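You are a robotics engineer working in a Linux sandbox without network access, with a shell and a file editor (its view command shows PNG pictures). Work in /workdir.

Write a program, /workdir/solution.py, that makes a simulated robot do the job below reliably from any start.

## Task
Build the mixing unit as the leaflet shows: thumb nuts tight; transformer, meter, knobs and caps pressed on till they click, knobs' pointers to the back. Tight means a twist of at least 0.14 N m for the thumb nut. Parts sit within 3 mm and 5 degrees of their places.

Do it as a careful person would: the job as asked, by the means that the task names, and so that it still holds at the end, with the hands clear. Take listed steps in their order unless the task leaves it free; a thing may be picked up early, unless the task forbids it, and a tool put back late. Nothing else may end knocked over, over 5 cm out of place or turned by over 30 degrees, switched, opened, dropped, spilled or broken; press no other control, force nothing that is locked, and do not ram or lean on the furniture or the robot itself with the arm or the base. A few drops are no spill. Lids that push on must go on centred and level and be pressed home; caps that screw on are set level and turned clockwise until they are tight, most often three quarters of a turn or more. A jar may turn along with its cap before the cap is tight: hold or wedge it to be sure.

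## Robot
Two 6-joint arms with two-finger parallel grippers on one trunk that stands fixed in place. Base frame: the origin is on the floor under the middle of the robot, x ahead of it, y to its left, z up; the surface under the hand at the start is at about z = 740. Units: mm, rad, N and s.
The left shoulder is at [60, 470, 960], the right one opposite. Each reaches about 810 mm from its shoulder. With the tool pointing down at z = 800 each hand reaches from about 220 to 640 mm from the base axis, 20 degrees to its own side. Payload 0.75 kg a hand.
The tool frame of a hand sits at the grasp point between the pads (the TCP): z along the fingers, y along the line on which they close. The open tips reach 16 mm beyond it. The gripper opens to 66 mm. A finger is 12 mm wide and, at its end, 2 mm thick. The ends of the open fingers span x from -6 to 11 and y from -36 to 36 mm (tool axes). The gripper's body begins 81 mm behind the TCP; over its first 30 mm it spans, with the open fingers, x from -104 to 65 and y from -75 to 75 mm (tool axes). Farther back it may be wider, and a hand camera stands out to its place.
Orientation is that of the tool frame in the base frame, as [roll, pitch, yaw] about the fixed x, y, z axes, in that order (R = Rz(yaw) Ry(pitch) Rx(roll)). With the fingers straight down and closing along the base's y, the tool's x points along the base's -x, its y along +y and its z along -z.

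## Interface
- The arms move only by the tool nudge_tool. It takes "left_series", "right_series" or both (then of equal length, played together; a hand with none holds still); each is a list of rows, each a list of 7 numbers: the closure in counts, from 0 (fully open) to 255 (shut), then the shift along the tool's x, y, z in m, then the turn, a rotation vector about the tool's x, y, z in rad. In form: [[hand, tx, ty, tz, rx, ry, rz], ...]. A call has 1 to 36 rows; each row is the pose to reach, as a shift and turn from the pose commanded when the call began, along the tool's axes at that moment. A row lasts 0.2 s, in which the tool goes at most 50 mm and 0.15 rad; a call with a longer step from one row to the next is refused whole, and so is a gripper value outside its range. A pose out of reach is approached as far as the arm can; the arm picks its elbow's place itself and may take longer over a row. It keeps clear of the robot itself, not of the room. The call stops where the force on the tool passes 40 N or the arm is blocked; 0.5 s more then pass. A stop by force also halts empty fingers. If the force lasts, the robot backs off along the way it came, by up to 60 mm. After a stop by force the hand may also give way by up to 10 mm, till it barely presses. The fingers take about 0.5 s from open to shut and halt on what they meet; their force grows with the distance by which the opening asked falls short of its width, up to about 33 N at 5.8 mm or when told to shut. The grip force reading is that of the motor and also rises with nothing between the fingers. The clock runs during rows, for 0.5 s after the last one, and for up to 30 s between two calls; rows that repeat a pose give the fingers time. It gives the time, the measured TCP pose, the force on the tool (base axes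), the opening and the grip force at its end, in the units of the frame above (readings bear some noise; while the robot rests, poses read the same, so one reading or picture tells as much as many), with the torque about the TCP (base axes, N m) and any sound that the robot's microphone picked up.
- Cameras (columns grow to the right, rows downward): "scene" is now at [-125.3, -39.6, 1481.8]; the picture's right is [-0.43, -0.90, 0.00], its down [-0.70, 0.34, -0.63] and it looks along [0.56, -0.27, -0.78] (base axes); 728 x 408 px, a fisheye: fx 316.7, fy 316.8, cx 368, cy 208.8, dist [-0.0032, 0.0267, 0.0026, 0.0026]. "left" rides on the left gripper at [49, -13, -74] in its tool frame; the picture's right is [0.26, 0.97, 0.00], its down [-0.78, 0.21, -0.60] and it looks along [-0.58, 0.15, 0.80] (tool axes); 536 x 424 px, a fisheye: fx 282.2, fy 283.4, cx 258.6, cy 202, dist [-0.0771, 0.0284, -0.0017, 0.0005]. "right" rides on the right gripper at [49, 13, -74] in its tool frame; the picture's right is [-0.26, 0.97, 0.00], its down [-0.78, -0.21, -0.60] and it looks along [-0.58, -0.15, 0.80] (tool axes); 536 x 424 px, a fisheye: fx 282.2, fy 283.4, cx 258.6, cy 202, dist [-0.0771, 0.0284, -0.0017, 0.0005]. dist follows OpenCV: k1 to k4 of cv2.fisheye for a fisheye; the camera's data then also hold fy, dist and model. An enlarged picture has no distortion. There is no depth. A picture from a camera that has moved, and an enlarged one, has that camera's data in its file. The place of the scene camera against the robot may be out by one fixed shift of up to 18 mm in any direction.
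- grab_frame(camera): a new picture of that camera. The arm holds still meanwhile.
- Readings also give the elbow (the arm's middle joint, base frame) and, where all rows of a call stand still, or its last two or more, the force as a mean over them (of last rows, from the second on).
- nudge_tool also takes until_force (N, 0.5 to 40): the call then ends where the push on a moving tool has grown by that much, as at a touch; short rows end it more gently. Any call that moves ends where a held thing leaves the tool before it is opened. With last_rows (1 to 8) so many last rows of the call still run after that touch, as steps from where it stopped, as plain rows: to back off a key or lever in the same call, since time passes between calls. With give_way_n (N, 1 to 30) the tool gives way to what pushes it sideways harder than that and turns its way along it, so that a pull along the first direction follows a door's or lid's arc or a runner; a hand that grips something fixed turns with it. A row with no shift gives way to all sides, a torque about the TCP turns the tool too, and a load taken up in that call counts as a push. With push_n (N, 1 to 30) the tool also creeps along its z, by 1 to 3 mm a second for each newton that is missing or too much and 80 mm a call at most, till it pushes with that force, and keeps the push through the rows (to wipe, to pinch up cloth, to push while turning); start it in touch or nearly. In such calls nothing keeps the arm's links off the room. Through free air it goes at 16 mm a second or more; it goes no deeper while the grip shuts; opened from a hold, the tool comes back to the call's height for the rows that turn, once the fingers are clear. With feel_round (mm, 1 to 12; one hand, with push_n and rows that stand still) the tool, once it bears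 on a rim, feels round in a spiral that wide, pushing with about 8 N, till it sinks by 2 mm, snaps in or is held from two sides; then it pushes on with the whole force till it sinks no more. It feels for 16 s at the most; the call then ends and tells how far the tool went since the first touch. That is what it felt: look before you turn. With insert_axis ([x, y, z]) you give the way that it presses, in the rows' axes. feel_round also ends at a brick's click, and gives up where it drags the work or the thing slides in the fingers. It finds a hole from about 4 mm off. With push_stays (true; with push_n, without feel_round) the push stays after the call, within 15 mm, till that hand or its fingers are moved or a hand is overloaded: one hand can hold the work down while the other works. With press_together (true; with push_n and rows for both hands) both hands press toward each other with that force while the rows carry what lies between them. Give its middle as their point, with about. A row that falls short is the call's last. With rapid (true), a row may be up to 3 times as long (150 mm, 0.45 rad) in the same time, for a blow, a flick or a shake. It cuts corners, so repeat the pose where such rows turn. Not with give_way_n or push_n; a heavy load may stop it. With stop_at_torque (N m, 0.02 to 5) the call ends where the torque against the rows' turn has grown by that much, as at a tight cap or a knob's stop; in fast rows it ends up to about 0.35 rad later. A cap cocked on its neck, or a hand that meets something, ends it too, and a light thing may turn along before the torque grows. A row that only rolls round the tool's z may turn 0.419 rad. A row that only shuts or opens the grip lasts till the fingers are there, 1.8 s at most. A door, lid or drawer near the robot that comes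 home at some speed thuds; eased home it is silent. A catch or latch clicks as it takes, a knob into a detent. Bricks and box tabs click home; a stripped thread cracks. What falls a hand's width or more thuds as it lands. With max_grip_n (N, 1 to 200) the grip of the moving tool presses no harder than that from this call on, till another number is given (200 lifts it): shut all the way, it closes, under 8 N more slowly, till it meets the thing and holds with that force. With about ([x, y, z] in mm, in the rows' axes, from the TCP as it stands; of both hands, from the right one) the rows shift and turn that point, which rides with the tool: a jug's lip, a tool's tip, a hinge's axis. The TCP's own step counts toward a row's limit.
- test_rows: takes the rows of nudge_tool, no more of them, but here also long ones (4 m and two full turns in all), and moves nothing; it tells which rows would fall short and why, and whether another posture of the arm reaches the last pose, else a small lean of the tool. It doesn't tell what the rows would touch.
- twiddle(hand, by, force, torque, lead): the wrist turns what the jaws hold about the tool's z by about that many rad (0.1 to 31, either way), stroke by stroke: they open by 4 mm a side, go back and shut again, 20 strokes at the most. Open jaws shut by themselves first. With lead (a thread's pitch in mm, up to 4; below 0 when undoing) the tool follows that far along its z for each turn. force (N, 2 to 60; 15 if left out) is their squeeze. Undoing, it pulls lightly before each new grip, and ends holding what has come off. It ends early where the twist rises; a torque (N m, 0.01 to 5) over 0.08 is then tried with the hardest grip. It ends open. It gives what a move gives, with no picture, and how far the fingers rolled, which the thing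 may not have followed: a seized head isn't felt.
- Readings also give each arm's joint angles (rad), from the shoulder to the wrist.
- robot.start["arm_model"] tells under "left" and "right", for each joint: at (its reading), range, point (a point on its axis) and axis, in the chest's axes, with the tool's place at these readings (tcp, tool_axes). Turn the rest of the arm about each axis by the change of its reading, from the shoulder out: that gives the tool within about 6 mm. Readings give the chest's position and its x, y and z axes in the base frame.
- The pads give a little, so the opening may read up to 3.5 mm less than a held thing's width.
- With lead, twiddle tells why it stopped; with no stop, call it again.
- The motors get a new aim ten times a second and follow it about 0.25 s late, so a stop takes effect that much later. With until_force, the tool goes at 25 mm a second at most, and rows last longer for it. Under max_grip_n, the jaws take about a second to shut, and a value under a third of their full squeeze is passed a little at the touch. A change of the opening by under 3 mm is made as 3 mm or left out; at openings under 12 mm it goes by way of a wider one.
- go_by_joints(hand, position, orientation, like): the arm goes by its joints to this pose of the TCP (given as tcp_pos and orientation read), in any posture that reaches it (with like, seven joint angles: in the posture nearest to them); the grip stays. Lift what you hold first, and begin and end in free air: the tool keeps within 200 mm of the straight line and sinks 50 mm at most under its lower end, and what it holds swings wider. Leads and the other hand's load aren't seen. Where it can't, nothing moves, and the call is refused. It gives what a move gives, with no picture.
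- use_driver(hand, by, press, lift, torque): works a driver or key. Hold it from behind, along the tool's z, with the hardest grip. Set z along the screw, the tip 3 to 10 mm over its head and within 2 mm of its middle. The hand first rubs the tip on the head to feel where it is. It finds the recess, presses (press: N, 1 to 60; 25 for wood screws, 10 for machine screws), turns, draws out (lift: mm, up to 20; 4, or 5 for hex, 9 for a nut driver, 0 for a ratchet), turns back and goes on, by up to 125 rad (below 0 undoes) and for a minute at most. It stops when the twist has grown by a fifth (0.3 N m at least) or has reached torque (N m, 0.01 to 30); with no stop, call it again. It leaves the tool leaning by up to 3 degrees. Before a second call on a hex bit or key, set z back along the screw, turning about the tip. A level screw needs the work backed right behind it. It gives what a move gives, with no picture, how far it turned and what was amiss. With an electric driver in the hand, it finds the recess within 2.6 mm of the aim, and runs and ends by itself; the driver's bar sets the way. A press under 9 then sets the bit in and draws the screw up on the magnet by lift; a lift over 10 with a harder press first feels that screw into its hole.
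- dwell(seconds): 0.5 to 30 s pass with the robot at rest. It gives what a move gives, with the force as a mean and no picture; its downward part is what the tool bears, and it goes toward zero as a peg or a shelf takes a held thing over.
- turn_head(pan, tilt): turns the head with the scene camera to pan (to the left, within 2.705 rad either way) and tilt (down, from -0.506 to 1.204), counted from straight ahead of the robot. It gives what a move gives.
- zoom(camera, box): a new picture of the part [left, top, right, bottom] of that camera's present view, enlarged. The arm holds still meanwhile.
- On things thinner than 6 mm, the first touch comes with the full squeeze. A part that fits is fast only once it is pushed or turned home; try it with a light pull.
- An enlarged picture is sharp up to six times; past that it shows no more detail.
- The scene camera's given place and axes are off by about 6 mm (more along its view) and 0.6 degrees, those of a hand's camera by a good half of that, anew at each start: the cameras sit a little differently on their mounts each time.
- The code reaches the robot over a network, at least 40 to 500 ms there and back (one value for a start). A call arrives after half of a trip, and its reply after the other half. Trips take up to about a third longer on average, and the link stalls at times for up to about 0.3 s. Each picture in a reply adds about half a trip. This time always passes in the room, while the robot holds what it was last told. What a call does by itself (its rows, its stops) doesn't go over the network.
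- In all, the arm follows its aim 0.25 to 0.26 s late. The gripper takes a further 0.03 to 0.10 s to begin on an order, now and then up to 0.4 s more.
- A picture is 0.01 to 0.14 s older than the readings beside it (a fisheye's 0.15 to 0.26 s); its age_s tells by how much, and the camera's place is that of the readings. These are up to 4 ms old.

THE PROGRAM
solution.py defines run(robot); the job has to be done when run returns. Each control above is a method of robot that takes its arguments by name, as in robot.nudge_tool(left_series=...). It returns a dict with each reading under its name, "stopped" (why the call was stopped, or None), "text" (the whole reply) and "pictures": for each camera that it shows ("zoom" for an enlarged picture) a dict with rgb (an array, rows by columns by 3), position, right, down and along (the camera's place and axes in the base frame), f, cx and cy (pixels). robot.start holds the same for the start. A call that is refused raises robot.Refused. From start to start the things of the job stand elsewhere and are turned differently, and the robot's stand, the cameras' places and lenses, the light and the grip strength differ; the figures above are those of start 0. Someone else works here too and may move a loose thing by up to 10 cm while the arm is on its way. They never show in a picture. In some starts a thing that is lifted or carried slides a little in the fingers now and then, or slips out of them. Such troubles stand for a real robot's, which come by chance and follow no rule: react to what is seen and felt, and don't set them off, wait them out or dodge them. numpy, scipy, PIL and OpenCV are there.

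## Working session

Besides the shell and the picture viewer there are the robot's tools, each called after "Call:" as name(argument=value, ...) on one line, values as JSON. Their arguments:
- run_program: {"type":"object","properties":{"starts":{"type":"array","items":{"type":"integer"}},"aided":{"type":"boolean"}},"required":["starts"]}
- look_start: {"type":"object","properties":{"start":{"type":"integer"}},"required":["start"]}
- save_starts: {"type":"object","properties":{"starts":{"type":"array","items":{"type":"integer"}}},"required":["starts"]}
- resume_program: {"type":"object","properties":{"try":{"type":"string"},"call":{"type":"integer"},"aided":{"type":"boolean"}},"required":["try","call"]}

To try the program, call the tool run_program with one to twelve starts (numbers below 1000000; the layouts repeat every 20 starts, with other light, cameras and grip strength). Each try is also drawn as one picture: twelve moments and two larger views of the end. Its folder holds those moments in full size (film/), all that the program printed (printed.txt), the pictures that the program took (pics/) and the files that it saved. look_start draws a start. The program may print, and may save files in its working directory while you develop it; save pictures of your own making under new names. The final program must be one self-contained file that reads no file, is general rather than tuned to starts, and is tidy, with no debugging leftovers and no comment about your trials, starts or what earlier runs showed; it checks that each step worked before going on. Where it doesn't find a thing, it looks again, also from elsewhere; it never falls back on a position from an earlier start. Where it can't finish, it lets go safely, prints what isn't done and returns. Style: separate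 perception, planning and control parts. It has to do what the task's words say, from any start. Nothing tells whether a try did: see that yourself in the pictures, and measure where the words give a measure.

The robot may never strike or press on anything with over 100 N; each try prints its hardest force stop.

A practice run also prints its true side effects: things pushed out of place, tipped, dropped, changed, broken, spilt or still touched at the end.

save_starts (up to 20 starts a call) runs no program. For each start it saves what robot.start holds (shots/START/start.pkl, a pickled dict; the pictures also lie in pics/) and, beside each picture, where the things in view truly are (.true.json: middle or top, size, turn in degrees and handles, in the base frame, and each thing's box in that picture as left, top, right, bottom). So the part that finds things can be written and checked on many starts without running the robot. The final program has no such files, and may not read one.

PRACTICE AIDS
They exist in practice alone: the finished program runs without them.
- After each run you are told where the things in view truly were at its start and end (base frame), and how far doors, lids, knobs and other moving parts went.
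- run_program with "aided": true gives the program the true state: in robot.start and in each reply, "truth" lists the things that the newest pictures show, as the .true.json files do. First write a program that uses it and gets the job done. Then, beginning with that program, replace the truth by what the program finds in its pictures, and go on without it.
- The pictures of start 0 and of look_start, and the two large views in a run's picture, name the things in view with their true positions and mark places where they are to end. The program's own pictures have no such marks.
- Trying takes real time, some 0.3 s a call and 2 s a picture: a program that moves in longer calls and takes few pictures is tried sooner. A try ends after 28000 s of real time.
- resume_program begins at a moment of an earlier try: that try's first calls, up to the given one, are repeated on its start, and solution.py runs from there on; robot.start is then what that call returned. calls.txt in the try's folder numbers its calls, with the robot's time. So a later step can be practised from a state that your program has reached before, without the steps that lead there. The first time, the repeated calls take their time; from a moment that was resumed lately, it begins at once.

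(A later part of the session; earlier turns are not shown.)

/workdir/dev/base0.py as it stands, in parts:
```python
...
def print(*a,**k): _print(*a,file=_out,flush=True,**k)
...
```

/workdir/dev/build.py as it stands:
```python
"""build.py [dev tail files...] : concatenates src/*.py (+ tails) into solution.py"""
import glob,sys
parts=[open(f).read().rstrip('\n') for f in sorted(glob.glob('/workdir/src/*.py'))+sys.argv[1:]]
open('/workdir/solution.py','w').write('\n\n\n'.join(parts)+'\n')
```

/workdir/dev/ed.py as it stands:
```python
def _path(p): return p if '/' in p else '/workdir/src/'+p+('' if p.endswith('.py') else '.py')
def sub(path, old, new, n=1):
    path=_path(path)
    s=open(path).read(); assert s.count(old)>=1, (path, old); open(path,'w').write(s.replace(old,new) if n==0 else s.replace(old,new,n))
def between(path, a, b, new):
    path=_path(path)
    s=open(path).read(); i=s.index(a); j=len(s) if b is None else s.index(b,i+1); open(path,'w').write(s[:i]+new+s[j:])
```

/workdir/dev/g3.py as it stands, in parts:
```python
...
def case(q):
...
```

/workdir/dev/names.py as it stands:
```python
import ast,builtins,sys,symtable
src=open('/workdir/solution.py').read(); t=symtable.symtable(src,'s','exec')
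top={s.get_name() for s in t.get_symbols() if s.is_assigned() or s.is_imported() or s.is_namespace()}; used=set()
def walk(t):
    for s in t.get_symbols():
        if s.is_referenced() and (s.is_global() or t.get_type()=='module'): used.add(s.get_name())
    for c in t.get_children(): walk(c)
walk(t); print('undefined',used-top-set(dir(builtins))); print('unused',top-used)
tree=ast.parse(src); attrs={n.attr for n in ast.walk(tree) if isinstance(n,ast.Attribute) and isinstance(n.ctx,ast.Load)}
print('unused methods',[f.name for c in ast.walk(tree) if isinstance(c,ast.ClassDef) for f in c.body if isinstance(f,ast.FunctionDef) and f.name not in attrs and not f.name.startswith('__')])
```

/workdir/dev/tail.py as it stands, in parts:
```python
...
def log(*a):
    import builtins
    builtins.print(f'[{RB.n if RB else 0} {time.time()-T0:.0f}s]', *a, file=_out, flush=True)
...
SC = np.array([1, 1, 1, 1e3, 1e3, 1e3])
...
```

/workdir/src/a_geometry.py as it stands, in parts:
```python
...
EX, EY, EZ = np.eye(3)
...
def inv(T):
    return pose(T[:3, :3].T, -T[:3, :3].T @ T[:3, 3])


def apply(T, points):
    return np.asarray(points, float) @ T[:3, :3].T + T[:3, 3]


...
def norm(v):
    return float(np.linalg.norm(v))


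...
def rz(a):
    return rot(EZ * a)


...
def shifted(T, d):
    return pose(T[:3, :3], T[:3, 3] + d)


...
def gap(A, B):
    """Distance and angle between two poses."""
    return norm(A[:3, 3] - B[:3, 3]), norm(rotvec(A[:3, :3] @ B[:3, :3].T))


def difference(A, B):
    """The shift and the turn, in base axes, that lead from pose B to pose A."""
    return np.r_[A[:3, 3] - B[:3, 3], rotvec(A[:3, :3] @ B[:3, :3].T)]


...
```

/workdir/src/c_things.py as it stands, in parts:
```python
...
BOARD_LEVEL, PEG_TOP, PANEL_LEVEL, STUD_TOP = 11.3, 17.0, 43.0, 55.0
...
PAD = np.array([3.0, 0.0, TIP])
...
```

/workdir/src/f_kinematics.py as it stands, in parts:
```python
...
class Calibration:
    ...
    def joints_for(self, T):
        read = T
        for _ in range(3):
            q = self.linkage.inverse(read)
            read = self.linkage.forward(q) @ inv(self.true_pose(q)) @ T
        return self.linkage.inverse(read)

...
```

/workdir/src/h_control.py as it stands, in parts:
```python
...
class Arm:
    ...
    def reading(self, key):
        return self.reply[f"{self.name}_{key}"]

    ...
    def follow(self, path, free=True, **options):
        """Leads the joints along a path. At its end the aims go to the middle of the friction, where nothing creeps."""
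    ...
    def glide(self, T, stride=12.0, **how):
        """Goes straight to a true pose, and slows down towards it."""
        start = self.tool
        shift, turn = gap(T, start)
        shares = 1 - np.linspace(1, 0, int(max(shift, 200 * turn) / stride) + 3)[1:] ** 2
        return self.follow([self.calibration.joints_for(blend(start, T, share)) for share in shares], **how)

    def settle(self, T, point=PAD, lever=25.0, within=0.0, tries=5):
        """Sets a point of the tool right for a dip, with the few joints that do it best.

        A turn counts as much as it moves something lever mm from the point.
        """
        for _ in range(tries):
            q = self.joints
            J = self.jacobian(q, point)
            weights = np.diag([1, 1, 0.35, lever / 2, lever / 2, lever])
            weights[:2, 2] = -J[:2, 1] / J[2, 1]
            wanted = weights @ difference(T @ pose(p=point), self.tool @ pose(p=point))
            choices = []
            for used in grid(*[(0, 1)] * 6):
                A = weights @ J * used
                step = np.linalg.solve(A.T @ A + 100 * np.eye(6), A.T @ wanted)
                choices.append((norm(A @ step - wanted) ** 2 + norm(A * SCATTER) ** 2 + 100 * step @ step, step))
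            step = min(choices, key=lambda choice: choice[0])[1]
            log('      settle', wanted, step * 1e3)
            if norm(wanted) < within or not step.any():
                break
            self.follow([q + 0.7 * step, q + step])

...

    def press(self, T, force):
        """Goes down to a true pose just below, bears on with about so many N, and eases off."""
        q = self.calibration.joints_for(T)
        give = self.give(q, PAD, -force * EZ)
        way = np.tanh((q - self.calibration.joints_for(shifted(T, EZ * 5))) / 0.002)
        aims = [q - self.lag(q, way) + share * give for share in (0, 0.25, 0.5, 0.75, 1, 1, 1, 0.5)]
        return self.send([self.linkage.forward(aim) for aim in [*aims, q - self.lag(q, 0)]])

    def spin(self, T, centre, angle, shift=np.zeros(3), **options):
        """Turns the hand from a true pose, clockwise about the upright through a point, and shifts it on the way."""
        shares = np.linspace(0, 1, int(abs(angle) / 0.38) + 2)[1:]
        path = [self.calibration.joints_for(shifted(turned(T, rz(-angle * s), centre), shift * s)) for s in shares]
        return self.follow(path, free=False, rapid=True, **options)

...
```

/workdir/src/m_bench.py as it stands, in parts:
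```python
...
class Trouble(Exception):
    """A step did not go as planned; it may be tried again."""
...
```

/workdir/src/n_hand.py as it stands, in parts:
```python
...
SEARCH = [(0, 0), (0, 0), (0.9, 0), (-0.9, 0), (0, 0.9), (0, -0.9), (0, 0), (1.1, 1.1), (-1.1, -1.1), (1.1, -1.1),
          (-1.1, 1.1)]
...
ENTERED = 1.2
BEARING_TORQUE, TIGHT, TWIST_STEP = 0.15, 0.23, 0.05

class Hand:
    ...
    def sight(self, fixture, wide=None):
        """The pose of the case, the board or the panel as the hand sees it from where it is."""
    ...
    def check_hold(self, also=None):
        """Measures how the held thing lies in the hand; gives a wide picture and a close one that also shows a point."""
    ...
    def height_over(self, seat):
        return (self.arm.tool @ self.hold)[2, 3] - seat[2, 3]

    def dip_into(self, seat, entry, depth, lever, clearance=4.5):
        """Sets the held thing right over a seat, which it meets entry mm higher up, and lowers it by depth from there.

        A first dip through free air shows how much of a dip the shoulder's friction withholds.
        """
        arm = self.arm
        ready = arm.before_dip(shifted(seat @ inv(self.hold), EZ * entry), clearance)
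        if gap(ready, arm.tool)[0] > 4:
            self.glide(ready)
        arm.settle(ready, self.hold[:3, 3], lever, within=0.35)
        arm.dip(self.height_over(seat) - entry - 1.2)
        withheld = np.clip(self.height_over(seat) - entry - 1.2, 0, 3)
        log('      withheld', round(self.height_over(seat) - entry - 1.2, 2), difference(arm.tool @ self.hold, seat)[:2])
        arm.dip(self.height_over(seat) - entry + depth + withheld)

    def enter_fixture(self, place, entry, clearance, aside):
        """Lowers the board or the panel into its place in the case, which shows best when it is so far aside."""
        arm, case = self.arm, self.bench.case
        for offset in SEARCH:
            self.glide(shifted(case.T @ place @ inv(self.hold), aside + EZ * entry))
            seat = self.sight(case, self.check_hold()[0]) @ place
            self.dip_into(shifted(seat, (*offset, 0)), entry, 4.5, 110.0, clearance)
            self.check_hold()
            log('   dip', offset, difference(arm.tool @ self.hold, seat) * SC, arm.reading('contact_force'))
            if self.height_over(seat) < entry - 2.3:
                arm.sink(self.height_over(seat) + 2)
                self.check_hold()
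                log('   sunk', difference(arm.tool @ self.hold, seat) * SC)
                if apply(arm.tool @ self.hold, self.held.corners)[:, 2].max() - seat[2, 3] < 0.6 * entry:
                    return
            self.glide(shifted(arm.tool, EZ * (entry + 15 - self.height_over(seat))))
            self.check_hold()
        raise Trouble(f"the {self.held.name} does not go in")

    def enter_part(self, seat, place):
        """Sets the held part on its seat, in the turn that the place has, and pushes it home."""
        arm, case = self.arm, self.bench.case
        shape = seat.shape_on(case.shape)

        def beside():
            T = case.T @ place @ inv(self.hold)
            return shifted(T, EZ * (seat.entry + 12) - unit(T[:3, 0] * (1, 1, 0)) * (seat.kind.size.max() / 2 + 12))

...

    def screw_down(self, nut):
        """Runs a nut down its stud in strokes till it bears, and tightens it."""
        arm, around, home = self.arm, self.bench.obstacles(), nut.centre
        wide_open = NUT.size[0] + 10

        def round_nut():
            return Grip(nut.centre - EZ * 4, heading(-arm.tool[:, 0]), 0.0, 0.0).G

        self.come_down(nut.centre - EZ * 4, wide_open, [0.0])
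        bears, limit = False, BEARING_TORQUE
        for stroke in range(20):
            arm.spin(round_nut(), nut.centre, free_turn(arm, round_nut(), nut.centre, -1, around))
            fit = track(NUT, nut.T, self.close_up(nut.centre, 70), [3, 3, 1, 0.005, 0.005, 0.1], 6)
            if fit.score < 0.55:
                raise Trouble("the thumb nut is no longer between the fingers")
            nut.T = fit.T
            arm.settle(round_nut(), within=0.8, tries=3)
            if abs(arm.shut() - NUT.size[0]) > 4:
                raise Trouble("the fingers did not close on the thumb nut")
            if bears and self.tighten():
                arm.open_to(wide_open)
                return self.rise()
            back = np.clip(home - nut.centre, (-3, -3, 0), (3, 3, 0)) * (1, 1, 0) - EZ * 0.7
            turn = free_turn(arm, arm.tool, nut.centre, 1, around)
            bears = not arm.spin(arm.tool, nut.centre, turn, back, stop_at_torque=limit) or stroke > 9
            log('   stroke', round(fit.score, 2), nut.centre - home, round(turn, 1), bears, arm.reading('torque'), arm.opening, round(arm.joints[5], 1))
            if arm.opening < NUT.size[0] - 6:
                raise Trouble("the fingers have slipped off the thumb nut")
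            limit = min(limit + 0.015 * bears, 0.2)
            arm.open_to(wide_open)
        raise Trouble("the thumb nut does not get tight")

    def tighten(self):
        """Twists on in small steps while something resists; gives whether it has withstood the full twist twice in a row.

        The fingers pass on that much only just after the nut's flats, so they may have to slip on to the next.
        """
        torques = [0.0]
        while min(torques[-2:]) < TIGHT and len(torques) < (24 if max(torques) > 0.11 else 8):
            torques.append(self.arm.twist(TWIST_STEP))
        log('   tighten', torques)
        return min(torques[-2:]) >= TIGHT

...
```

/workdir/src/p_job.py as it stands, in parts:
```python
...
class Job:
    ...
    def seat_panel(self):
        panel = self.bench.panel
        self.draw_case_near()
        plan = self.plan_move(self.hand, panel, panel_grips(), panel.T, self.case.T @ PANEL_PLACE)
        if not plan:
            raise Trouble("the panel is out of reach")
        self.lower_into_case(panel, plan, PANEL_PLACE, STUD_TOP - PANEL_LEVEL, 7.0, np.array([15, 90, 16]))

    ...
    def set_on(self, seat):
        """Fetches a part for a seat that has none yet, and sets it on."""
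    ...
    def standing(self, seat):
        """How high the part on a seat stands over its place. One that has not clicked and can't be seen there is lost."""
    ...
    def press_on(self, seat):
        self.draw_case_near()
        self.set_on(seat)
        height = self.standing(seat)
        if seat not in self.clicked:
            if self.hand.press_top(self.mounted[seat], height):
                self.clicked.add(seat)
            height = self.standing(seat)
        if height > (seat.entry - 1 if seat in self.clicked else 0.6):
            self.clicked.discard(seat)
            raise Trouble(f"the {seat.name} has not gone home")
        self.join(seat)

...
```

View /tmp/r63.png

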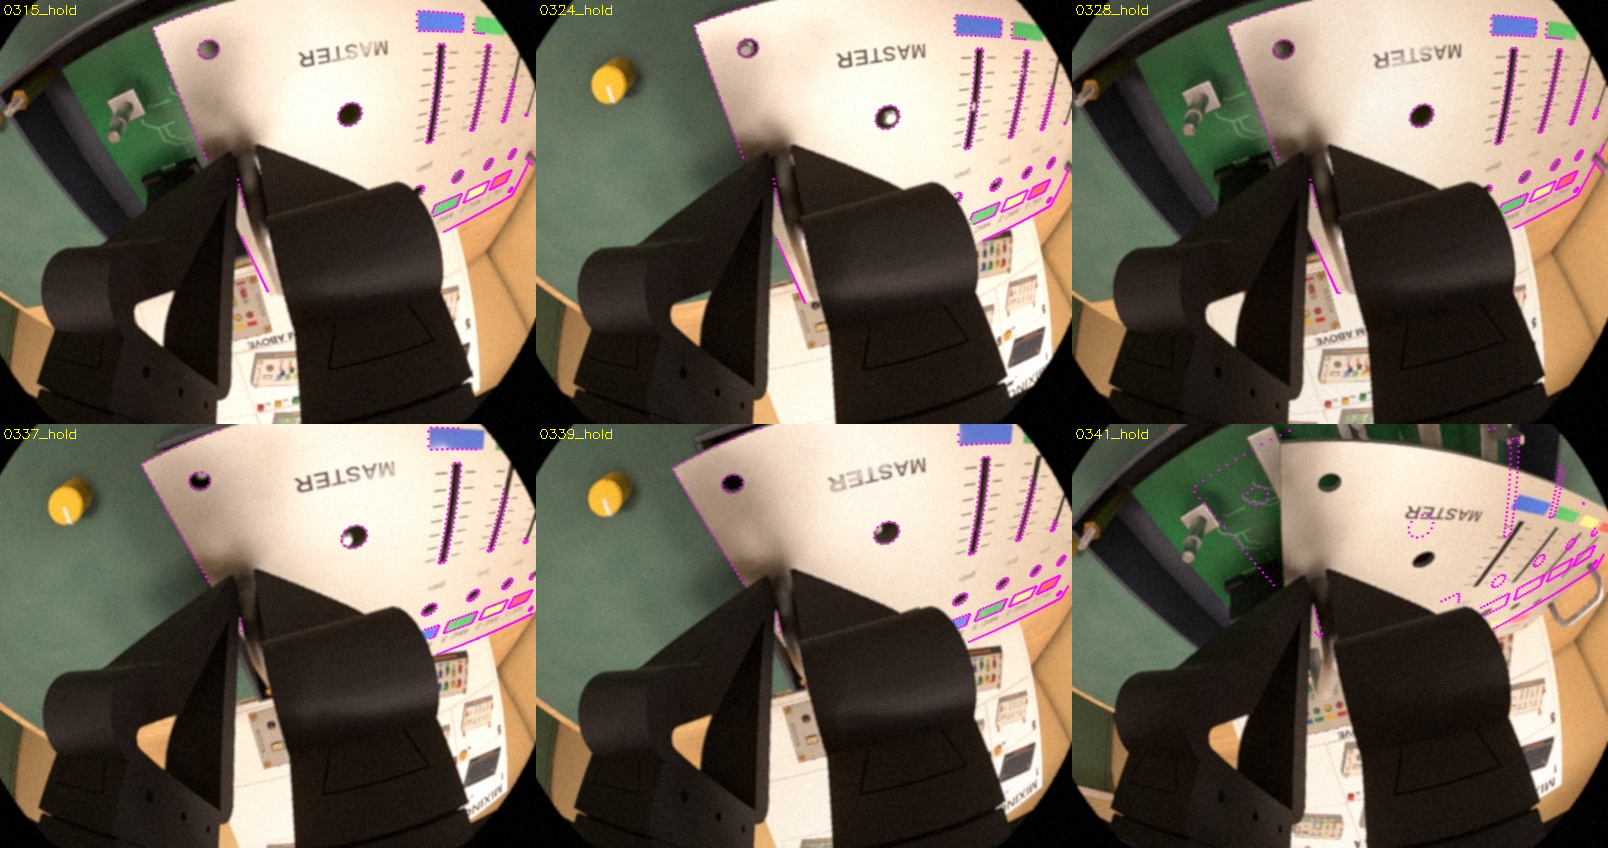

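```bash
cd /workdir; sed -n 1,160p src/c_things.py; sed -n 205,294p src/c_things.py
```

```text
# =====================================================================================
# The kit, the hand and the workplace. In a thing's own frame x points to the back,
# y to the left and z up, from the middle of its underside.
# =====================================================================================

TABLE_TOP = 740.0
MAT_TOP = 748.0
MAT_SIZE = (339.0, 878.5)
TABLE_AREA = ((-215.0, -482.0), (160.0, 512.0))
CHANNELS = {"red": 80.0, "yellow": 44.0, "green": 8.0, "blue": -28.0}
GAIN_X = 22.0
MASTER_AT = (-40.0, -74.0)
METER_AT = (28.0, -74.0)
TRANSFORMER_AT = (58.0, 26.0)
FADER_X = -38.0
TANG_X = dict(zip(CHANNELS, (-46.1, -30.1, -52.1, -36.1)))
STUDS = [(77.0, 117.0), (-77.0, -117.0), (77.0, -117.0), (-77.0, 117.0)]
PEGS = [(66.0, 97.0), (66.0, -97.0), (-66.0, 97.0)]
POTS = [(GAIN_X, y) for y in CHANNELS.values()] + [MASTER_AT]
BOARD_LEVEL, PEG_TOP, PANEL_LEVEL, STUD_TOP = 11.3, 17.0, 43.0, 55.0
CASE_RIM, BOARD_THICKNESS, PANEL_THICKNESS = 42.3, 1.6, 2.5
SHAFT_TOP, TANG_TOP = 46.5, 47.5


def mat_shape():
    s = Shape(8.0)
    s.box(0, 0, TABLE_TOP - MAT_TOP, 0, *MAT_SIZE, edges="tb")
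    return s


def case_shape(step=2.5):
    s = Shape(step)
    a, b, wall, top, floor = 89.7, 129.6, 2.3, CASE_RIM, 5.6
    s.box(0, 0, 0, floor, 2 * a, 2 * b, edges="")
    for j in (1, -1):
        s.box(0, j * (b - wall / 2), 0, top, 2 * a, wall, edges="")
        s.box(j * (a - wall / 2), 0, 0, top, wall, 2 * b, edges="")
        for i in (1, -1):
            s.line((i * a, j * b, 3), (i * a, j * b, top))
            s.cylinder(i * 66, j * 97, floor, BOARD_LEVEL, 11.7, edges="tb")
    for x, y in STUDS:
        s.cylinder(x, y, floor, PANEL_LEVEL, 10.3, edges="ts")
        s.cylinder(x, y, PANEL_LEVEL, STUD_TOP - 1, 4.9, edges="ts")
        s.circle(x, y, STUD_TOP, 3.0)
    for x, y in PEGS:
        s.cylinder(x, y, BOARD_LEVEL, PEG_TOP - 1, 5.9, edges="s")
        s.circle(x, y, PEG_TOP, 5.0)
    s.rectangle(0, 0, top, 2 * a, 2 * b)
    s.rectangle(0, 0, top, 2 * (a - wall), 2 * (b - wall))
    s.rectangle(0, 0, floor, 2 * (a - wall), 2 * (b - wall), weight=0.3)
    s.rectangle(0, 0, 3.3, 2 * a, 2 * b, weight=0.3)
    s.loop([(-a - 0.3, y, z) for y, z in ((60, 16.1), (-60, 16.1), (-60, 31), (60, 31))], facing=-EX)
    return s


def board_shape(step=2.5):
    s = Shape(step)
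    z = BOARD_THICKNESS
    s.box(0, 0, 0, z, 150, 210, edges="t")
    for x, y in PEGS:
        s.circle(x, y, z, 7.2, facing=EZ)
    for x, y in POTS:
        s.box(x, y, z, 16.6, 15.7, 15.7)
        s.cylinder(x, y, 16.6, 34.9, 8.1)
        s.cylinder(x, y, 34.9, SHAFT_TOP - 1, 5.7)
        s.circle(x, y, SHAFT_TOP, 3.7)
    for colour, y in CHANNELS.items():
        s.box(FADER_X, y, z, 18.6, 59.7, 11.7)
        s.box(TANG_X[colour], y, 18.6, 38.7, 11.9, 2.1, edges="ts")
        s.box(TANG_X[colour], y, 38.7, TANG_TOP - 1.5, 5.7, 2.1, edges="sb")
        s.rectangle(TANG_X[colour], y, TANG_TOP, 4.0, 2.0)
        s.cylinder(4, y - 12, z, 11, 5.5)
    s.cylinder(*TRANSFORMER_AT, z, 8.4, 28.8, edges="tb")
    s.circle(*TRANSFORMER_AT, 8.4, 22.6)
    x, y = METER_AT
    a, b, wall, slit = 15.3, 19.3, 2.8, 5.1
    for j in (1, -1):
        s.box(x, y + j * (b - wall / 2), z, 9.1, 2 * a, wall, edges="")
        for i in (1, -1):
            s.box(x + i * (a - wall / 2), y + j * (b + slit) / 2, z, 9.1, wall, b - slit, edges="")
        for level in (z, 9.1):
            s.loop([(x + u, y + j * v, level) for u, v in (
                (a, slit), (a, b), (-a, b), (-a, slit), (wall - a, slit), (wall - a, b - wall),
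                (a - wall, b - wall), (a - wall, slit))])
    return s


def panel_shape():
    s = Shape(2.5)
    z = PANEL_THICKNESS
    s.box(0, 0, 0, z, 180, 260, edges="t")
    for x, y in STUDS:
        s.circle(x, y, z, 5.9, facing=EZ)
    for x, y in POTS:
        s.circle(x, y, z, 10.2, facing=EZ)
    for y in CHANNELS.values():
        s.rectangle(-40, y, z, 51.8, 4.6, facing=EZ)
        s.rectangle(50.4, y - 0.27, z, 14, 28, facing=EZ)
        s.rectangle(-75.75, y - 0.27, z, 8.3, 28, facing=EZ)
    s.rectangle(*METER_AT, z, 26.5, 34.5, facing=EZ)
    for y in (117, -117):
        s.box(0, y, 28.5, 36.5, 72, 8, edges="")
        for x in (32, -32):
            s.cylinder(x, y, z, 28.5, 8, edges="s")
    return s


def room_shape():
    """The table, the door jamb on its left and the leaning leaflet, in the frame of the mat."""
    s = Shape(1.0)
    s.box(0, 0, -500, TABLE_TOP - MAT_TOP, 2000, 2000, edges="")
    s.box(0, 0, -500, 0, *MAT_SIZE, edges="")
    s.box(462, 618, -500, 1500, 1000, 160, edges="")
    for low in range(0, 280, 40):
        s.box(284 + 0.4 * low, 0, low, low + 40, 200, 440, edges="")
    return s


def stand_shape():
    s = Shape(1.0)
    s.box(-200, 0, 0, 835, 790, 1400, edges="")
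    return s


MAT, CASE, BOARD, PANEL = mat_shape(), case_shape(), board_shape(), panel_shape()
ROOM, STAND = room_shape(), stand_shape()


class Kind:
    """A kind of small part.

    Its plain body, a box or a cylinder from the height low to the top, is what a search looks for. The whole
    shape then tells which way round the part is; a turn by period about its axis leaves it as it was.
    """

    def __init__(self, name, size, colours, period, add_details, is_round=True, low=0.0):
        self.name, self.colours, self.period, self.is_round, self.low = name, colours, period, is_round, low
        self.size = np.array(size, float)
        self.height = size[2]
        self.middle = np.array([0, 0, (low + self.height) / 2])
        self.plain, self.shape = Shape(1.5), Shape(0.8)
        if not period:
            add_details(self.plain, size[0], self.height)
        elif is_round:
            self.plain.cylinder(0, 0, 0, self.height, size[0])
        else:
            self.plain.box(0, 0, 0, self.height, *size[:2])
        add_details(self.shape, size[0], self.height)
        spins = np.arange(0, period, 5 * DEG if is_round else np.pi) if period else [0]
        self.turns = np.array([[turned(np.eye(4), rx(flip) @ rz(spin), self.middle) for spin in spins]
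                               for flip in (0, np.pi)])
        self.skin = self.shape.edge_points(EX * 1e3)[::2]

    def resting_turns(self):
        """How the plain body may lie on a level top, up to a turn about the upright."""
        turns = [np.eye(3), rx(np.pi / 2)] + [ry(np.pi / 2)] * (not self.is_round)
        return turns + [R @ rx(np.pi) for R in turns] * (self.low > 0)


def nut_details(s, diameter, top):
    s.mark(grid([8], across, [top]), grid([-9.2], across, [top]), EZ)


NUT = Kind("thumb nut", (21.55, 21.55, 13), ("orange", "yellow"), 0, nut_details, low=4)
TRANSFORMER = Kind("transformer", (21.85, 21.85, 24), ("orange", "yellow"), 0, transformer_details)
METER = Kind("meter", (23.4, 31.4, 33.8), ("black", "orange", "yellow"), 2 * np.pi, meter_details, is_round=False)
MASTER = Kind("master knob", (27.8, 27.8, 17), ("black",), 2 * np.pi, knob_details)
KNOB = Kind("gain knob", (19.85, 19.85, 17), tuple(CHANNELS), 2 * np.pi, knob_details)
CAP = Kind("fader cap", (21.6, 15, 15), tuple(CHANNELS), np.pi, cap_details, is_round=False)
KINDS = (NUT, TRANSFORMER, METER, MASTER, KNOB, CAP)


ON_BOARD, ON_PANEL = BOARD_LEVEL + BOARD_THICKNESS, PANEL_LEVEL + PANEL_THICKNESS


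class Seat:
    """The place of a part on the unit. The part meets it entry mm higher up."""

    def __init__(self, kind, colour, at, level, top):
        self.kind, self.colour = kind, colour
        self.place = pose(p=(*at, level))
        self.entry = top - level
        self.name = f"{colour} {kind.name}" if colour else kind.name

    def takes(self, part):
        return part.kind is self.kind and self.colour in (None, part.colour)

    def shape_on(self, unit_shape):
        """The unit's shape with only the edges round this seat, of the case or the board that bears it."""
        bearer = Shape(0.7)
        bearer.add(*((case_shape(0.7), (0, 0, 0)) if self.kind is NUT else (board_shape(0.7), (0, 0, BOARD_LEVEL))))
        away = np.abs(bearer.rows[:, :2] - self.place[:2, 3])
        bearer.rows[(away > self.kind.size[:2] / 2 + 4).any(1), 10] *= 0.2
        s = copy.copy(unit_shape)
        s.step = bearer.step
        s.rows = bearer.rows[(away < 45).all(1) & (bearer.rows[:, 2] > min(self.place[2, 3], ON_PANEL) + 0.3)]
        return s


BOARD_SEATS = [Seat(METER, None, METER_AT, ON_BOARD, BOARD_LEVEL + 9.1),
               Seat(TRANSFORMER, None, TRANSFORMER_AT, ON_BOARD, BOARD_LEVEL + 8.4)]
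NUT_SEATS = [Seat(NUT, None, at, ON_PANEL, STUD_TOP) for at in STUDS]
KNOB_SEATS = [Seat(KNOB if colour else MASTER, colour, at, ON_PANEL + 2, BOARD_LEVEL + SHAFT_TOP)
              for colour, at in zip([None, *CHANNELS], POTS[-1:] + POTS)]
CAP_SEATS = [Seat(CAP, colour, (TANG_X[colour], y), ON_PANEL + 3, BOARD_LEVEL + TANG_TOP)
             for colour, y in CHANNELS.items()]

TIP = 17.5
PAD = np.array([3.0, 0.0, TIP])
FULL_OPENING, TAPER = 66.0, 0.099


def finger_point(side, opening, x, z, outward=0.0):
    """A point on or behind the inner face of a finger, in the tool's frame."""
    return np.array([x - 0.75 + 0.0043 * z, side * (opening / 2 + 0.14 + TAPER * (16 - z) + 0.008 * x + outward), z])


def finger_blocks(side, opening):
    """The corners of two convex blocks that enclose a finger."""
    tip = [(9.1, TIP, 0), (-1, TIP, 0), (9.1, TIP, 1.6), (-1, TIP, 1.6)]
    waist = [(18.3, -30, 0), (-17.6, -30, 0), (18.3, -30, 18.4), (-17.6, -30, 12)]
    root = [(28, -46, 0), (28, -46, 18), (-25, -50, 0), (22, -81, 0), (22, -81, 18), (-25, -81, 0), (-25, -81, 18)]
    return [np.array([finger_point(side, opening, *c) for c in corners]) for corners in (tip + waist, waist + root)]


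def fingers_shape(opening):
    s = Shape(1.0)
    for side in (1, -1):
        def at(*place):
            return finger_point(side, opening, *place)
        inward = -side * EY
        s.line(at(9.09, 17.97), at(-1, 17.88), facing=inward)
        s.line(at(-1, 17.88), at(-24.5, -50), facing=inward)
        s.line(at(2.82, 0.1), at(-13.8, -48), facing=inward)
        s.line(at(2.82, 0.1), at(9.9, -36), facing=inward)
        s.line(at(9.09, 17.97), at(18.3, -30), facing=inward, weight=0.3)
        s.line(at(9.09, 17.97, 1.57), at(15.54, -15.6, 13.35), weight=0.5)
    return s


def hand_shape(opening):
    """What the hand hides from its own camera."""
    s = Shape(1.0)
    for side in (1, -1):
        for corners in finger_blocks(side, opening):
            s.block(corners)
    s.box(-45, 0, -130, -72, 130, 150, edges="")
    return s
```

```bash
cd /workdir; for d in runs/034_* runs/035_start165 runs/035_start171; do echo $d; awk '/STEP 5/{p=1} /STEP 6/{p=0} p' $d/out.txt | grep -E " dip | sunk|withheld" | cut -c1-130; done
```

```text
runs/034_start140
[292 500s]    dip (0, 0) [-1.23  0.94  8.1   2.27 15.76  0.48] [1.5, 0.6, -4.0]
[294 505s]    sunk [ 0.72  0.39  0.83  5.6  -9.49 -7.2 ]
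runs/034_start141
[332 530s]    dip (0, 0) [ 1.22  0.38 13.81  3.4   0.16 10.55] [-5.4, -1.1, 8.4]
[344 545s]    dip (0, 0) [-1.19  0.16 10.95 23.83  6.11  5.21] [1.6, 0.7, -4.3]
[356 560s]    dip (0.9, 0) [ 1.44 -0.18 12.98 -3.24 -0.02  5.17] [-2.4, -0.7, 5.5]
[368 575s]    dip (-0.9, 0) [-1.97  0.01 10.55 25.72  5.85  2.09] [1.3, 0.8, -4.3]
[380 590s]    dip (0, 0.9) [-0.78 -0.32  7.06 -6.22 14.09 -2.26] [0.0, 0.9, -4.0]
[382 594s]    sunk [ 0.31  0.01  0.49 -0.75 -1.02 -1.3 ]
runs/034_start142
[328 587s]    dip (0, 0) [-0.85  0.15  7.6   1.68 17.16 -2.68] [0.1, 0.4, -3.7]
[330 591s]    sunk [ 0.57  1.09  0.85 -3.44 -2.17 -4.  ]
runs/034_start143
[510 1135s]    dip (0, 0) [ 1.74  1.24 11.87  2.12  2.09 -5.04] [-4.4, -2.0, 5.6]
[522 1151s]    dip (0, 0) [-0.01  1.01 11.75 -2.05 -7.86  6.69] [-3.9, -2.6, 7.1]
[532 1166s]    dip (0.9, 0) [ 1.9   0.82 12.23 -0.79 -4.66 -0.09] [-4.1, -2.2, 7.5]
[544 1182s]    dip (-0.9, 0) [-1.03 -0.84  7.42 -5.22 14.33 -4.66] [1.6, 0.3, -3.2]
[546 1187s]    sunk [-0.65 -0.94 -0.4  -0.87  3.38 -7.  ]
runs/034_start145
[317 579s]    dip (0, 0) [-1.69 -1.19  7.06 -3.96 16.02  3.76] [-1.3, -0.2, -4.1]
[319 584s]    sunk [-0.32 -0.89  3.28 21.12 -0.55 -2.41]
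runs/034_start151
[322 584s]    dip (0, 0) [-1.44 -0.48  4.36 -3.59 23.81  0.23] [0.2, -0.2, -3.4]
[324 588s]    sunk [-0.21  0.63 -0.13 -1.94  1.42 -0.5 ]
runs/035_start165
[325 486s]       withheld 0.77 [-0.04  2.53]
[327 490s]    dip (0, 0) [ -0.13   1.66  14.25  13.26 -22.93   5.11] [-4.2, -2.1, 6.6]
[338 505s]       withheld -0.52 [1.09 0.26]
[340 508s]    dip (0, 0) [-0.15 -0.43  7.57  2.55 15.79 -2.98] [0.5, 1.4, -3.5]
[342 513s]    sunk [ -0.28  -0.22   1.02  14.45 -24.84  -6.9 ]
runs/035_start171
[281 463s]       withheld -0.94 [ 0.07 -0.06]
[283 467s]    dip (0, 0) [-1.    0.61  8.84 -0.94 14.87 -0.81] [-1.1, -1.8, -3.0]
[285 471s]    sunk [ 0.69  1.62  0.22 -3.9  -2.72 -5.9 ]
```

```bash
cd /workdir; cat > dev/s5.py <<'E'
import re,glob,numpy as np,sys
np.set_printoptions(precision=2,suppress=True,linewidth=170)
S={}
for f in glob.glob(f'/workdir/runs/{sys.argv[1]}_*/out.txt'):
    step=0;seq=[]
    for l in open(f):
        if 'STEP' in l: step=int(l.split()[3])
        if ' settle ' in l:
            seq.append(np.array(re.findall(r'\[([^\[\]]*)\]',l)[1].split(),float))
        else:
            if seq and ('withheld' in l or ' dip ' in l or (' hold ' in l and step in (2,5))):
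                S.setdefault('fix' if step in (2,5) else 'part',[]).append(seq)
            seq=[]
for k,v in S.items():
    print(k,len(v))
    for i in range(5):
        a=np.array([s[i] for s in v if len(s)>i]); 
        n=np.linalg.norm(a,axis=1); m=np.linalg.norm(a[:,[0,1,5]],axis=1)
        print(i,len(a),'rms',np.sqrt((a**2).mean(0)),'norm q',np.quantile(n,[.1,.25,.5,.75,.9]),'flat q',np.quantile(m,[.1,.25,.5,.75,.9]))
E
python3 dev/s5.py '03[45]'; grep -h withheld runs/035_*/out.txt | cut -d']' -f2- | tr -s ' ' | tr '\n' ';' | sed 's/withheld//g'
```

```text
fix 40
0 40 rms [0.88 1.24 0.49 0.15 0.23 0.51] norm q [0.69 0.9  1.23 1.75 2.31] flat q [0.54 0.73 1.1  1.69 2.2 ]
1 39 rms [0.66 0.86 0.28 0.15 0.26 0.46] norm q [0.47 0.71 0.84 1.16 1.78] flat q [0.34 0.57 0.77 1.08 1.71]
2 37 rms [0.63 0.68 0.31 0.18 0.2  0.45] norm q [0.58 0.66 0.85 1.18 1.51] flat q [0.52 0.59 0.76 1.08 1.45]
3 37 rms [0.57 0.49 0.26 0.17 0.19 0.37] norm q [0.47 0.63 0.78 1.04 1.3 ] flat q [0.45 0.54 0.68 0.94 1.26]
4 35 rms [0.56 0.55 0.24 0.18 0.21 0.36] norm q [0.54 0.67 0.84 1.1  1.38] flat q [0.39 0.56 0.79 1.02 1.29]
part 109
0 109 rms [1.36 0.99 0.46 0.03 0.03 0.05] norm q [0.63 0.91 1.46 2.12 2.65] flat q [0.47 0.85 1.38 2.06 2.55]
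1 109 rms [0.58 0.51 0.32 0.04 0.04 0.04] norm q [0.34 0.55 0.73 1.02 1.16] flat q [0.27 0.46 0.66 0.94 1.1 ]
2 95 rms [0.6  0.5  0.24 0.04 0.03 0.04] norm q [0.35 0.46 0.73 1.   1.22] flat q [0.28 0.41 0.65 0.95 1.2 ]
3 83 rms [0.64 0.5  0.19 0.04 0.03 0.04] norm q [0.34 0.46 0.69 0.87 1.32] flat q [0.31 0.41 0.63 0.86 1.31]
4 71 rms [0.54 0.43 0.14 0.04 0.03 0.05] norm q [0.32 0.46 0.61 0.8  0.99] flat q [0.28 0.46 0.61 0.77 0.98]
  -0.17 [1.47 0.08];  0.01 [ 0.04 -0.5 ];  -0.45 [0.46 0.08];  -0.67 [-0.47 -0.48];  1.2 [1.77 0.86];  1.3 [-0.01 0.56];  2.81 [1.54 1.19];  0.68 [ 0.69 -0.19];  0.61 [0.49 0.53];  0.01 [ 1.18 -0.27];  1.25 [0.9 1.87];  1.8 [2.42 0.81];  0.52 [0.11 0.99];  -0.89 [0.21 0.09];  1.19 [0.25 0.67];  0.77 [-0.04 2.53];  -0.52 [1.09 0.26];  0.68 [-0.4 -0.48];  -1.04 [0.89 0.23];  2.24 [2.45 0.38];  2.03 [1.82 1.03];  0.71 [ 1.01 -0.18];  0.34 [ 0.58 -0.02];  0.81 [ 1.13 -0.85];  2.23 [1.61 1.49];  -1.28 [-0.09 0.28];  -0.04 [0.49 0.15];  -0.52 [-0.2 -0.66];  -0.94 [ 0.07 -0.06];  1.62 [ 0.12 -0.6 ];  -0.62 [-0.47 -0.11];
```

```bash
cd /workdir; cat > /tmp/edit4.py <<'E'
exec(open('/workdir/dev/ed.py').read())
sub('h_control','''    def settle(self, T, point=PAD, lever=25.0, within=0.0, tries=5):
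        """Sets a point of the tool right for a dip, with the few joints that do it best.

        A turn counts as much as it moves something lever mm from the point.
        """
        for _ in range(tries):''','''    def settle(self, T, point=PAD, lever=25.0, within=0.35, tries=16):
        """Sets a point of the tool right for a dip, with the few joints that do it best.

        A turn counts as much as it moves something lever mm from the point. Each try comes out a little by chance.
        """
        for tried in range(tries):''')
sub('h_control','''            if norm(wanted) < within or not step.any():''','''            if norm(wanted) < within * (1 + tried / 8) or not step.any():''')
sub('h_control','''    def press(self, T, force):''','''    def work_down(self, shift):
        """Makes a shift with a small circling, which frees what catches on an edge."""
        T, shares = self.tool, np.linspace(0, 1, 22)[1:]
        circling = [rz(4 * np.pi * s) @ EX * (2, 4, 0) * min(1, 5 * (1 - s)) for s in shares]
        path = [shifted(T, round_about + shift * min(1, 1.5 * s)) for s, round_about in zip(shares, circling)]
        return self.follow([self.calibration.joints_for(P) for P in path], free=False)

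    def press(self, T, force):''')
sub('h_control','''    def spin(self, T, centre, angle, shift=np.zeros(3), **options):''','''    def spin(self, T, centre, angle, shift=np.zeros(3), pace=0.38, **options):''')
sub('h_control','''int(abs(angle) / 0.38) + 2''','''int(abs(angle) / pace) + 2''')
sub('n_hand','''BEARING_TORQUE, TIGHT, TWIST_STEP = 0.15, 0.23, 0.05''','''BEARING_TORQUE, TIGHT, TWIST_STEP = 0.1, 0.225, 0.05''')
sub('n_hand','''arm.settle(ready, self.hold[:3, 3], lever, within=0.35)''','''arm.settle(ready, self.hold[:3, 3], lever, within=0.35 + lever / 1000)''')
between('n_hand','''        arm, case = self.arm, self.bench.case
        for offset in SEARCH:
            self.glide(shifted(case.T @ place @ inv(self.hold), aside''','''    def enter_part(''','''        arm, case, first_hold = self.arm, self.bench.case, self.hold
        for offset in SEARCH:
            self.glide(shifted(case.T @ place @ inv(self.hold), aside + EZ * entry))
            seat = self.sight(case, self.check_hold()[0]) @ place
            self.dip_into(shifted(seat, (*offset, 0)), entry, 4.5, 110.0, clearance)
            self.check_hold()
            log('   dip', offset, difference(arm.tool @ self.hold, seat) * SC, arm.reading('contact_force'))
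            if self.height_over(seat) < entry - 2.3:
                arm.work_down((seat - arm.tool @ self.hold)[:3, 3] * (0.5, 0.5, 1) - EZ)
                self.check_hold()
                log('   sunk', difference(arm.tool @ self.hold, seat) * SC, arm.reading('contact_force'))
                if apply(arm.tool @ self.hold, self.held.corners)[:, 2].max() - seat[2, 3] < 0.6 * entry:
                    return
            self.glide(shifted(arm.tool, EZ * 28))
            self.check_hold()
            if gap(self.hold, first_hold)[1] > 0.13:
                raise Trouble(f"the {self.held.name} has turned in the fingers")
        raise Trouble(f"the {self.held.name} does not go in")

''')
sub('n_hand','''    def screw_down(self, nut):
        """Runs a nut down its stud in strokes till it bears, and tightens it."""''','''    def screw_down(self, nut, bears):
        """Runs a nut down its stud in strokes till it bears, which it may do from the first, and tightens it."""''')
sub('n_hand','''        bears, limit = False, BEARING_TORQUE
''','''        limit = BEARING_TORQUE
''')
sub('n_hand','''turn, back, stop_at_torque=limit) or stroke > 9''','''turn, back, 0.13, stop_at_torque=limit) or stroke > 9''')
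sub('n_hand','''limit = min(limit + 0.015 * bears, 0.2)''','''limit = min(limit + 0.012 * bears, 0.16)''')
sub('n_hand','''(24 if max(torques) > 0.11 else 8)''','''(26 if max(torques) > 0.14 else 13)''')
sub('p_job','''        self.set_on(seat)
        self.standing(seat)
        self.hand.screw_down(self.mounted[seat])''','''        begun = seat in self.mounted
        self.set_on(seat)
        self.standing(seat)
        self.hand.screw_down(self.mounted[seat], begun)''')
sub('p_job','''STUD_TOP - PANEL_LEVEL, 7.0, np.array([15, 90, 16]))''','''STUD_TOP - PANEL_LEVEL + 0.7, 9.5, np.array([15, 90, 18]))''')
E
python3 /tmp/edit4.py && python3 dev/build.py dev/tail.py && python3 dev/names.py; sed -n 1,84p src/i_survey.py
```

```text
undefined set()
unused {'run', 'GAIN_X', 'traceback', 'truth', 'io', 'sys', 'dump', 'resumed', 'plain'}
unused methods ['on_level', 'persistent_id', 'persistent_load']
# =====================================================================================
# Perception: the survey of the table from the head
# =====================================================================================

FLAT = [5, 5, 0.05, 1e-4, 1e-4, 0.03]
LOOSE = [8, 8, 10, 0.01, 0.01, 0.03]


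class Fixture:
    """The case, the board or the panel.

    Its outline is a rectangle of this size at the height of its rim. A fit of it with the sure score needs no second look.
    """

    def __init__(self, name, shape, size, rim, weight, sure):
        self.name, self.shape, self.size, self.rim, self.weight, self.sure = name, shape, size, rim, weight, sure
        self.corners = grid([-size[0] / 2, size[0] / 2], [-size[1] / 2, size[1] / 2], [0])
        self.T = None


def nearest_first(pictures, point):
    """The pictures that show a point, the one with it nearest to its middle first."""
    return sorted((p for p in pictures if p.inside(p.project(point), -80)),
                  key=lambda p: norm(p.project(point) - p.size / 2))


def find_mat(wide, pictures, sigma):
    starts = [locate(MAT, T, [wide], sigma, 4).T
              for T in rectangles_in(wide, MAT_TOP, MAT_SIZE, (450, -250), 750, keep=6, cell=5.0)]
    return max((fit_edges(MAT, T, pictures, sigma, (12, 8, 5, 3)) for T in starts), key=lambda fit: fit.score)


def find_fixture(fixture, wide, tiles, mat, sigma):
    """The best fit of the case, the board or the panel that lies anywhere on the mat."""
    shape, size, rim = fixture.shape, fixture.size, fixture.rim
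    level = mat[2, 3]
    fits = []
    for T in rectangles_in(wide, level + rim, size, mat[:3, 3], 560, keep=5, cell=4.0):
        for half_turn in (0, np.pi):
            start = shifted(T, -rim * EZ) @ pose(rz(half_turn))
            views = nearest_first(tiles, start[:3, 3])
            if views:
                fits.append(locate(shape, start, views, sigma, 12))
            if fits and fits[-1].score > 0.8:
                return fits[-1]
    return max(fits, key=lambda f: f.score, default=None)


def refind_fixture(fixture, wide, tiles, mat):
    """The fit of the case, the board or the panel where it was, or else wherever it is now."""
    def fit_at(T):
        return locate(fixture.shape, T, nearest_first(tiles, T[:3, 3]) or [wide], FLAT, 16)

    fits = [fit_at(fixture.T)]
    if fits[0].score < 0.75:
        fits += [fit_at(shifted(fixture.T, d)) for d in grid(*[np.arange(-100, 101, 20)] * 2, [0]) if norm(d) < 115]
        fits += filter(None, [find_fixture(fixture, wide, tiles, mat, FLAT)])
    return max(fits, key=lambda fit: fit.score)


def fit_held(fixture, hold, picture):
    """The fit of the board or the panel in the tool's frame, where it may have swung between the fingers."""
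    shape = fixture.shape
    fits = [locate(shape, hold, [picture], [3, 1, 3, 0.05, 0.05, 0.05], 16, pivot=PAD)]
    if fits[0].score < fixture.sure:
        fits += [fit_edges(shape, turned(hold, rot(swing), PAD), [picture], [3, 1, 3, 0.1, 0.2, 0.1], pivot=PAD, most=250)
                 for swing in grid(np.linspace(-0.2, 0.2, 5), np.linspace(-0.4, 0.4, 9), [-0.1, 0, 0.1])]
    return max(fits, key=lambda fit: fit.score - 0.2 * gap(fit.T, hold)[1])


def levelling(resting, eye):
    """The change of the world that puts these sizes and poses level on top of the mat."""
    points = np.vstack([apply(T, [(i * size[0] / 2, j * size[1] / 2, 0) for i in (1, -1) for j in (1, -1)])
                        for size, T in resting])
    middle = points.mean(0)
    normal = np.linalg.svd(points - middle)[2][2]
    change = turned(np.eye(4), turn_onto(normal * np.sign(normal[2]), EZ), eye)
    return shifted(change, EZ * (MAT_TOP - apply(change, middle)[2]))


def laid_flat(T, level=MAT_TOP):
    return flat_pose(T[0, 3], T[1, 3], level, heading(T[:, 0]))
```

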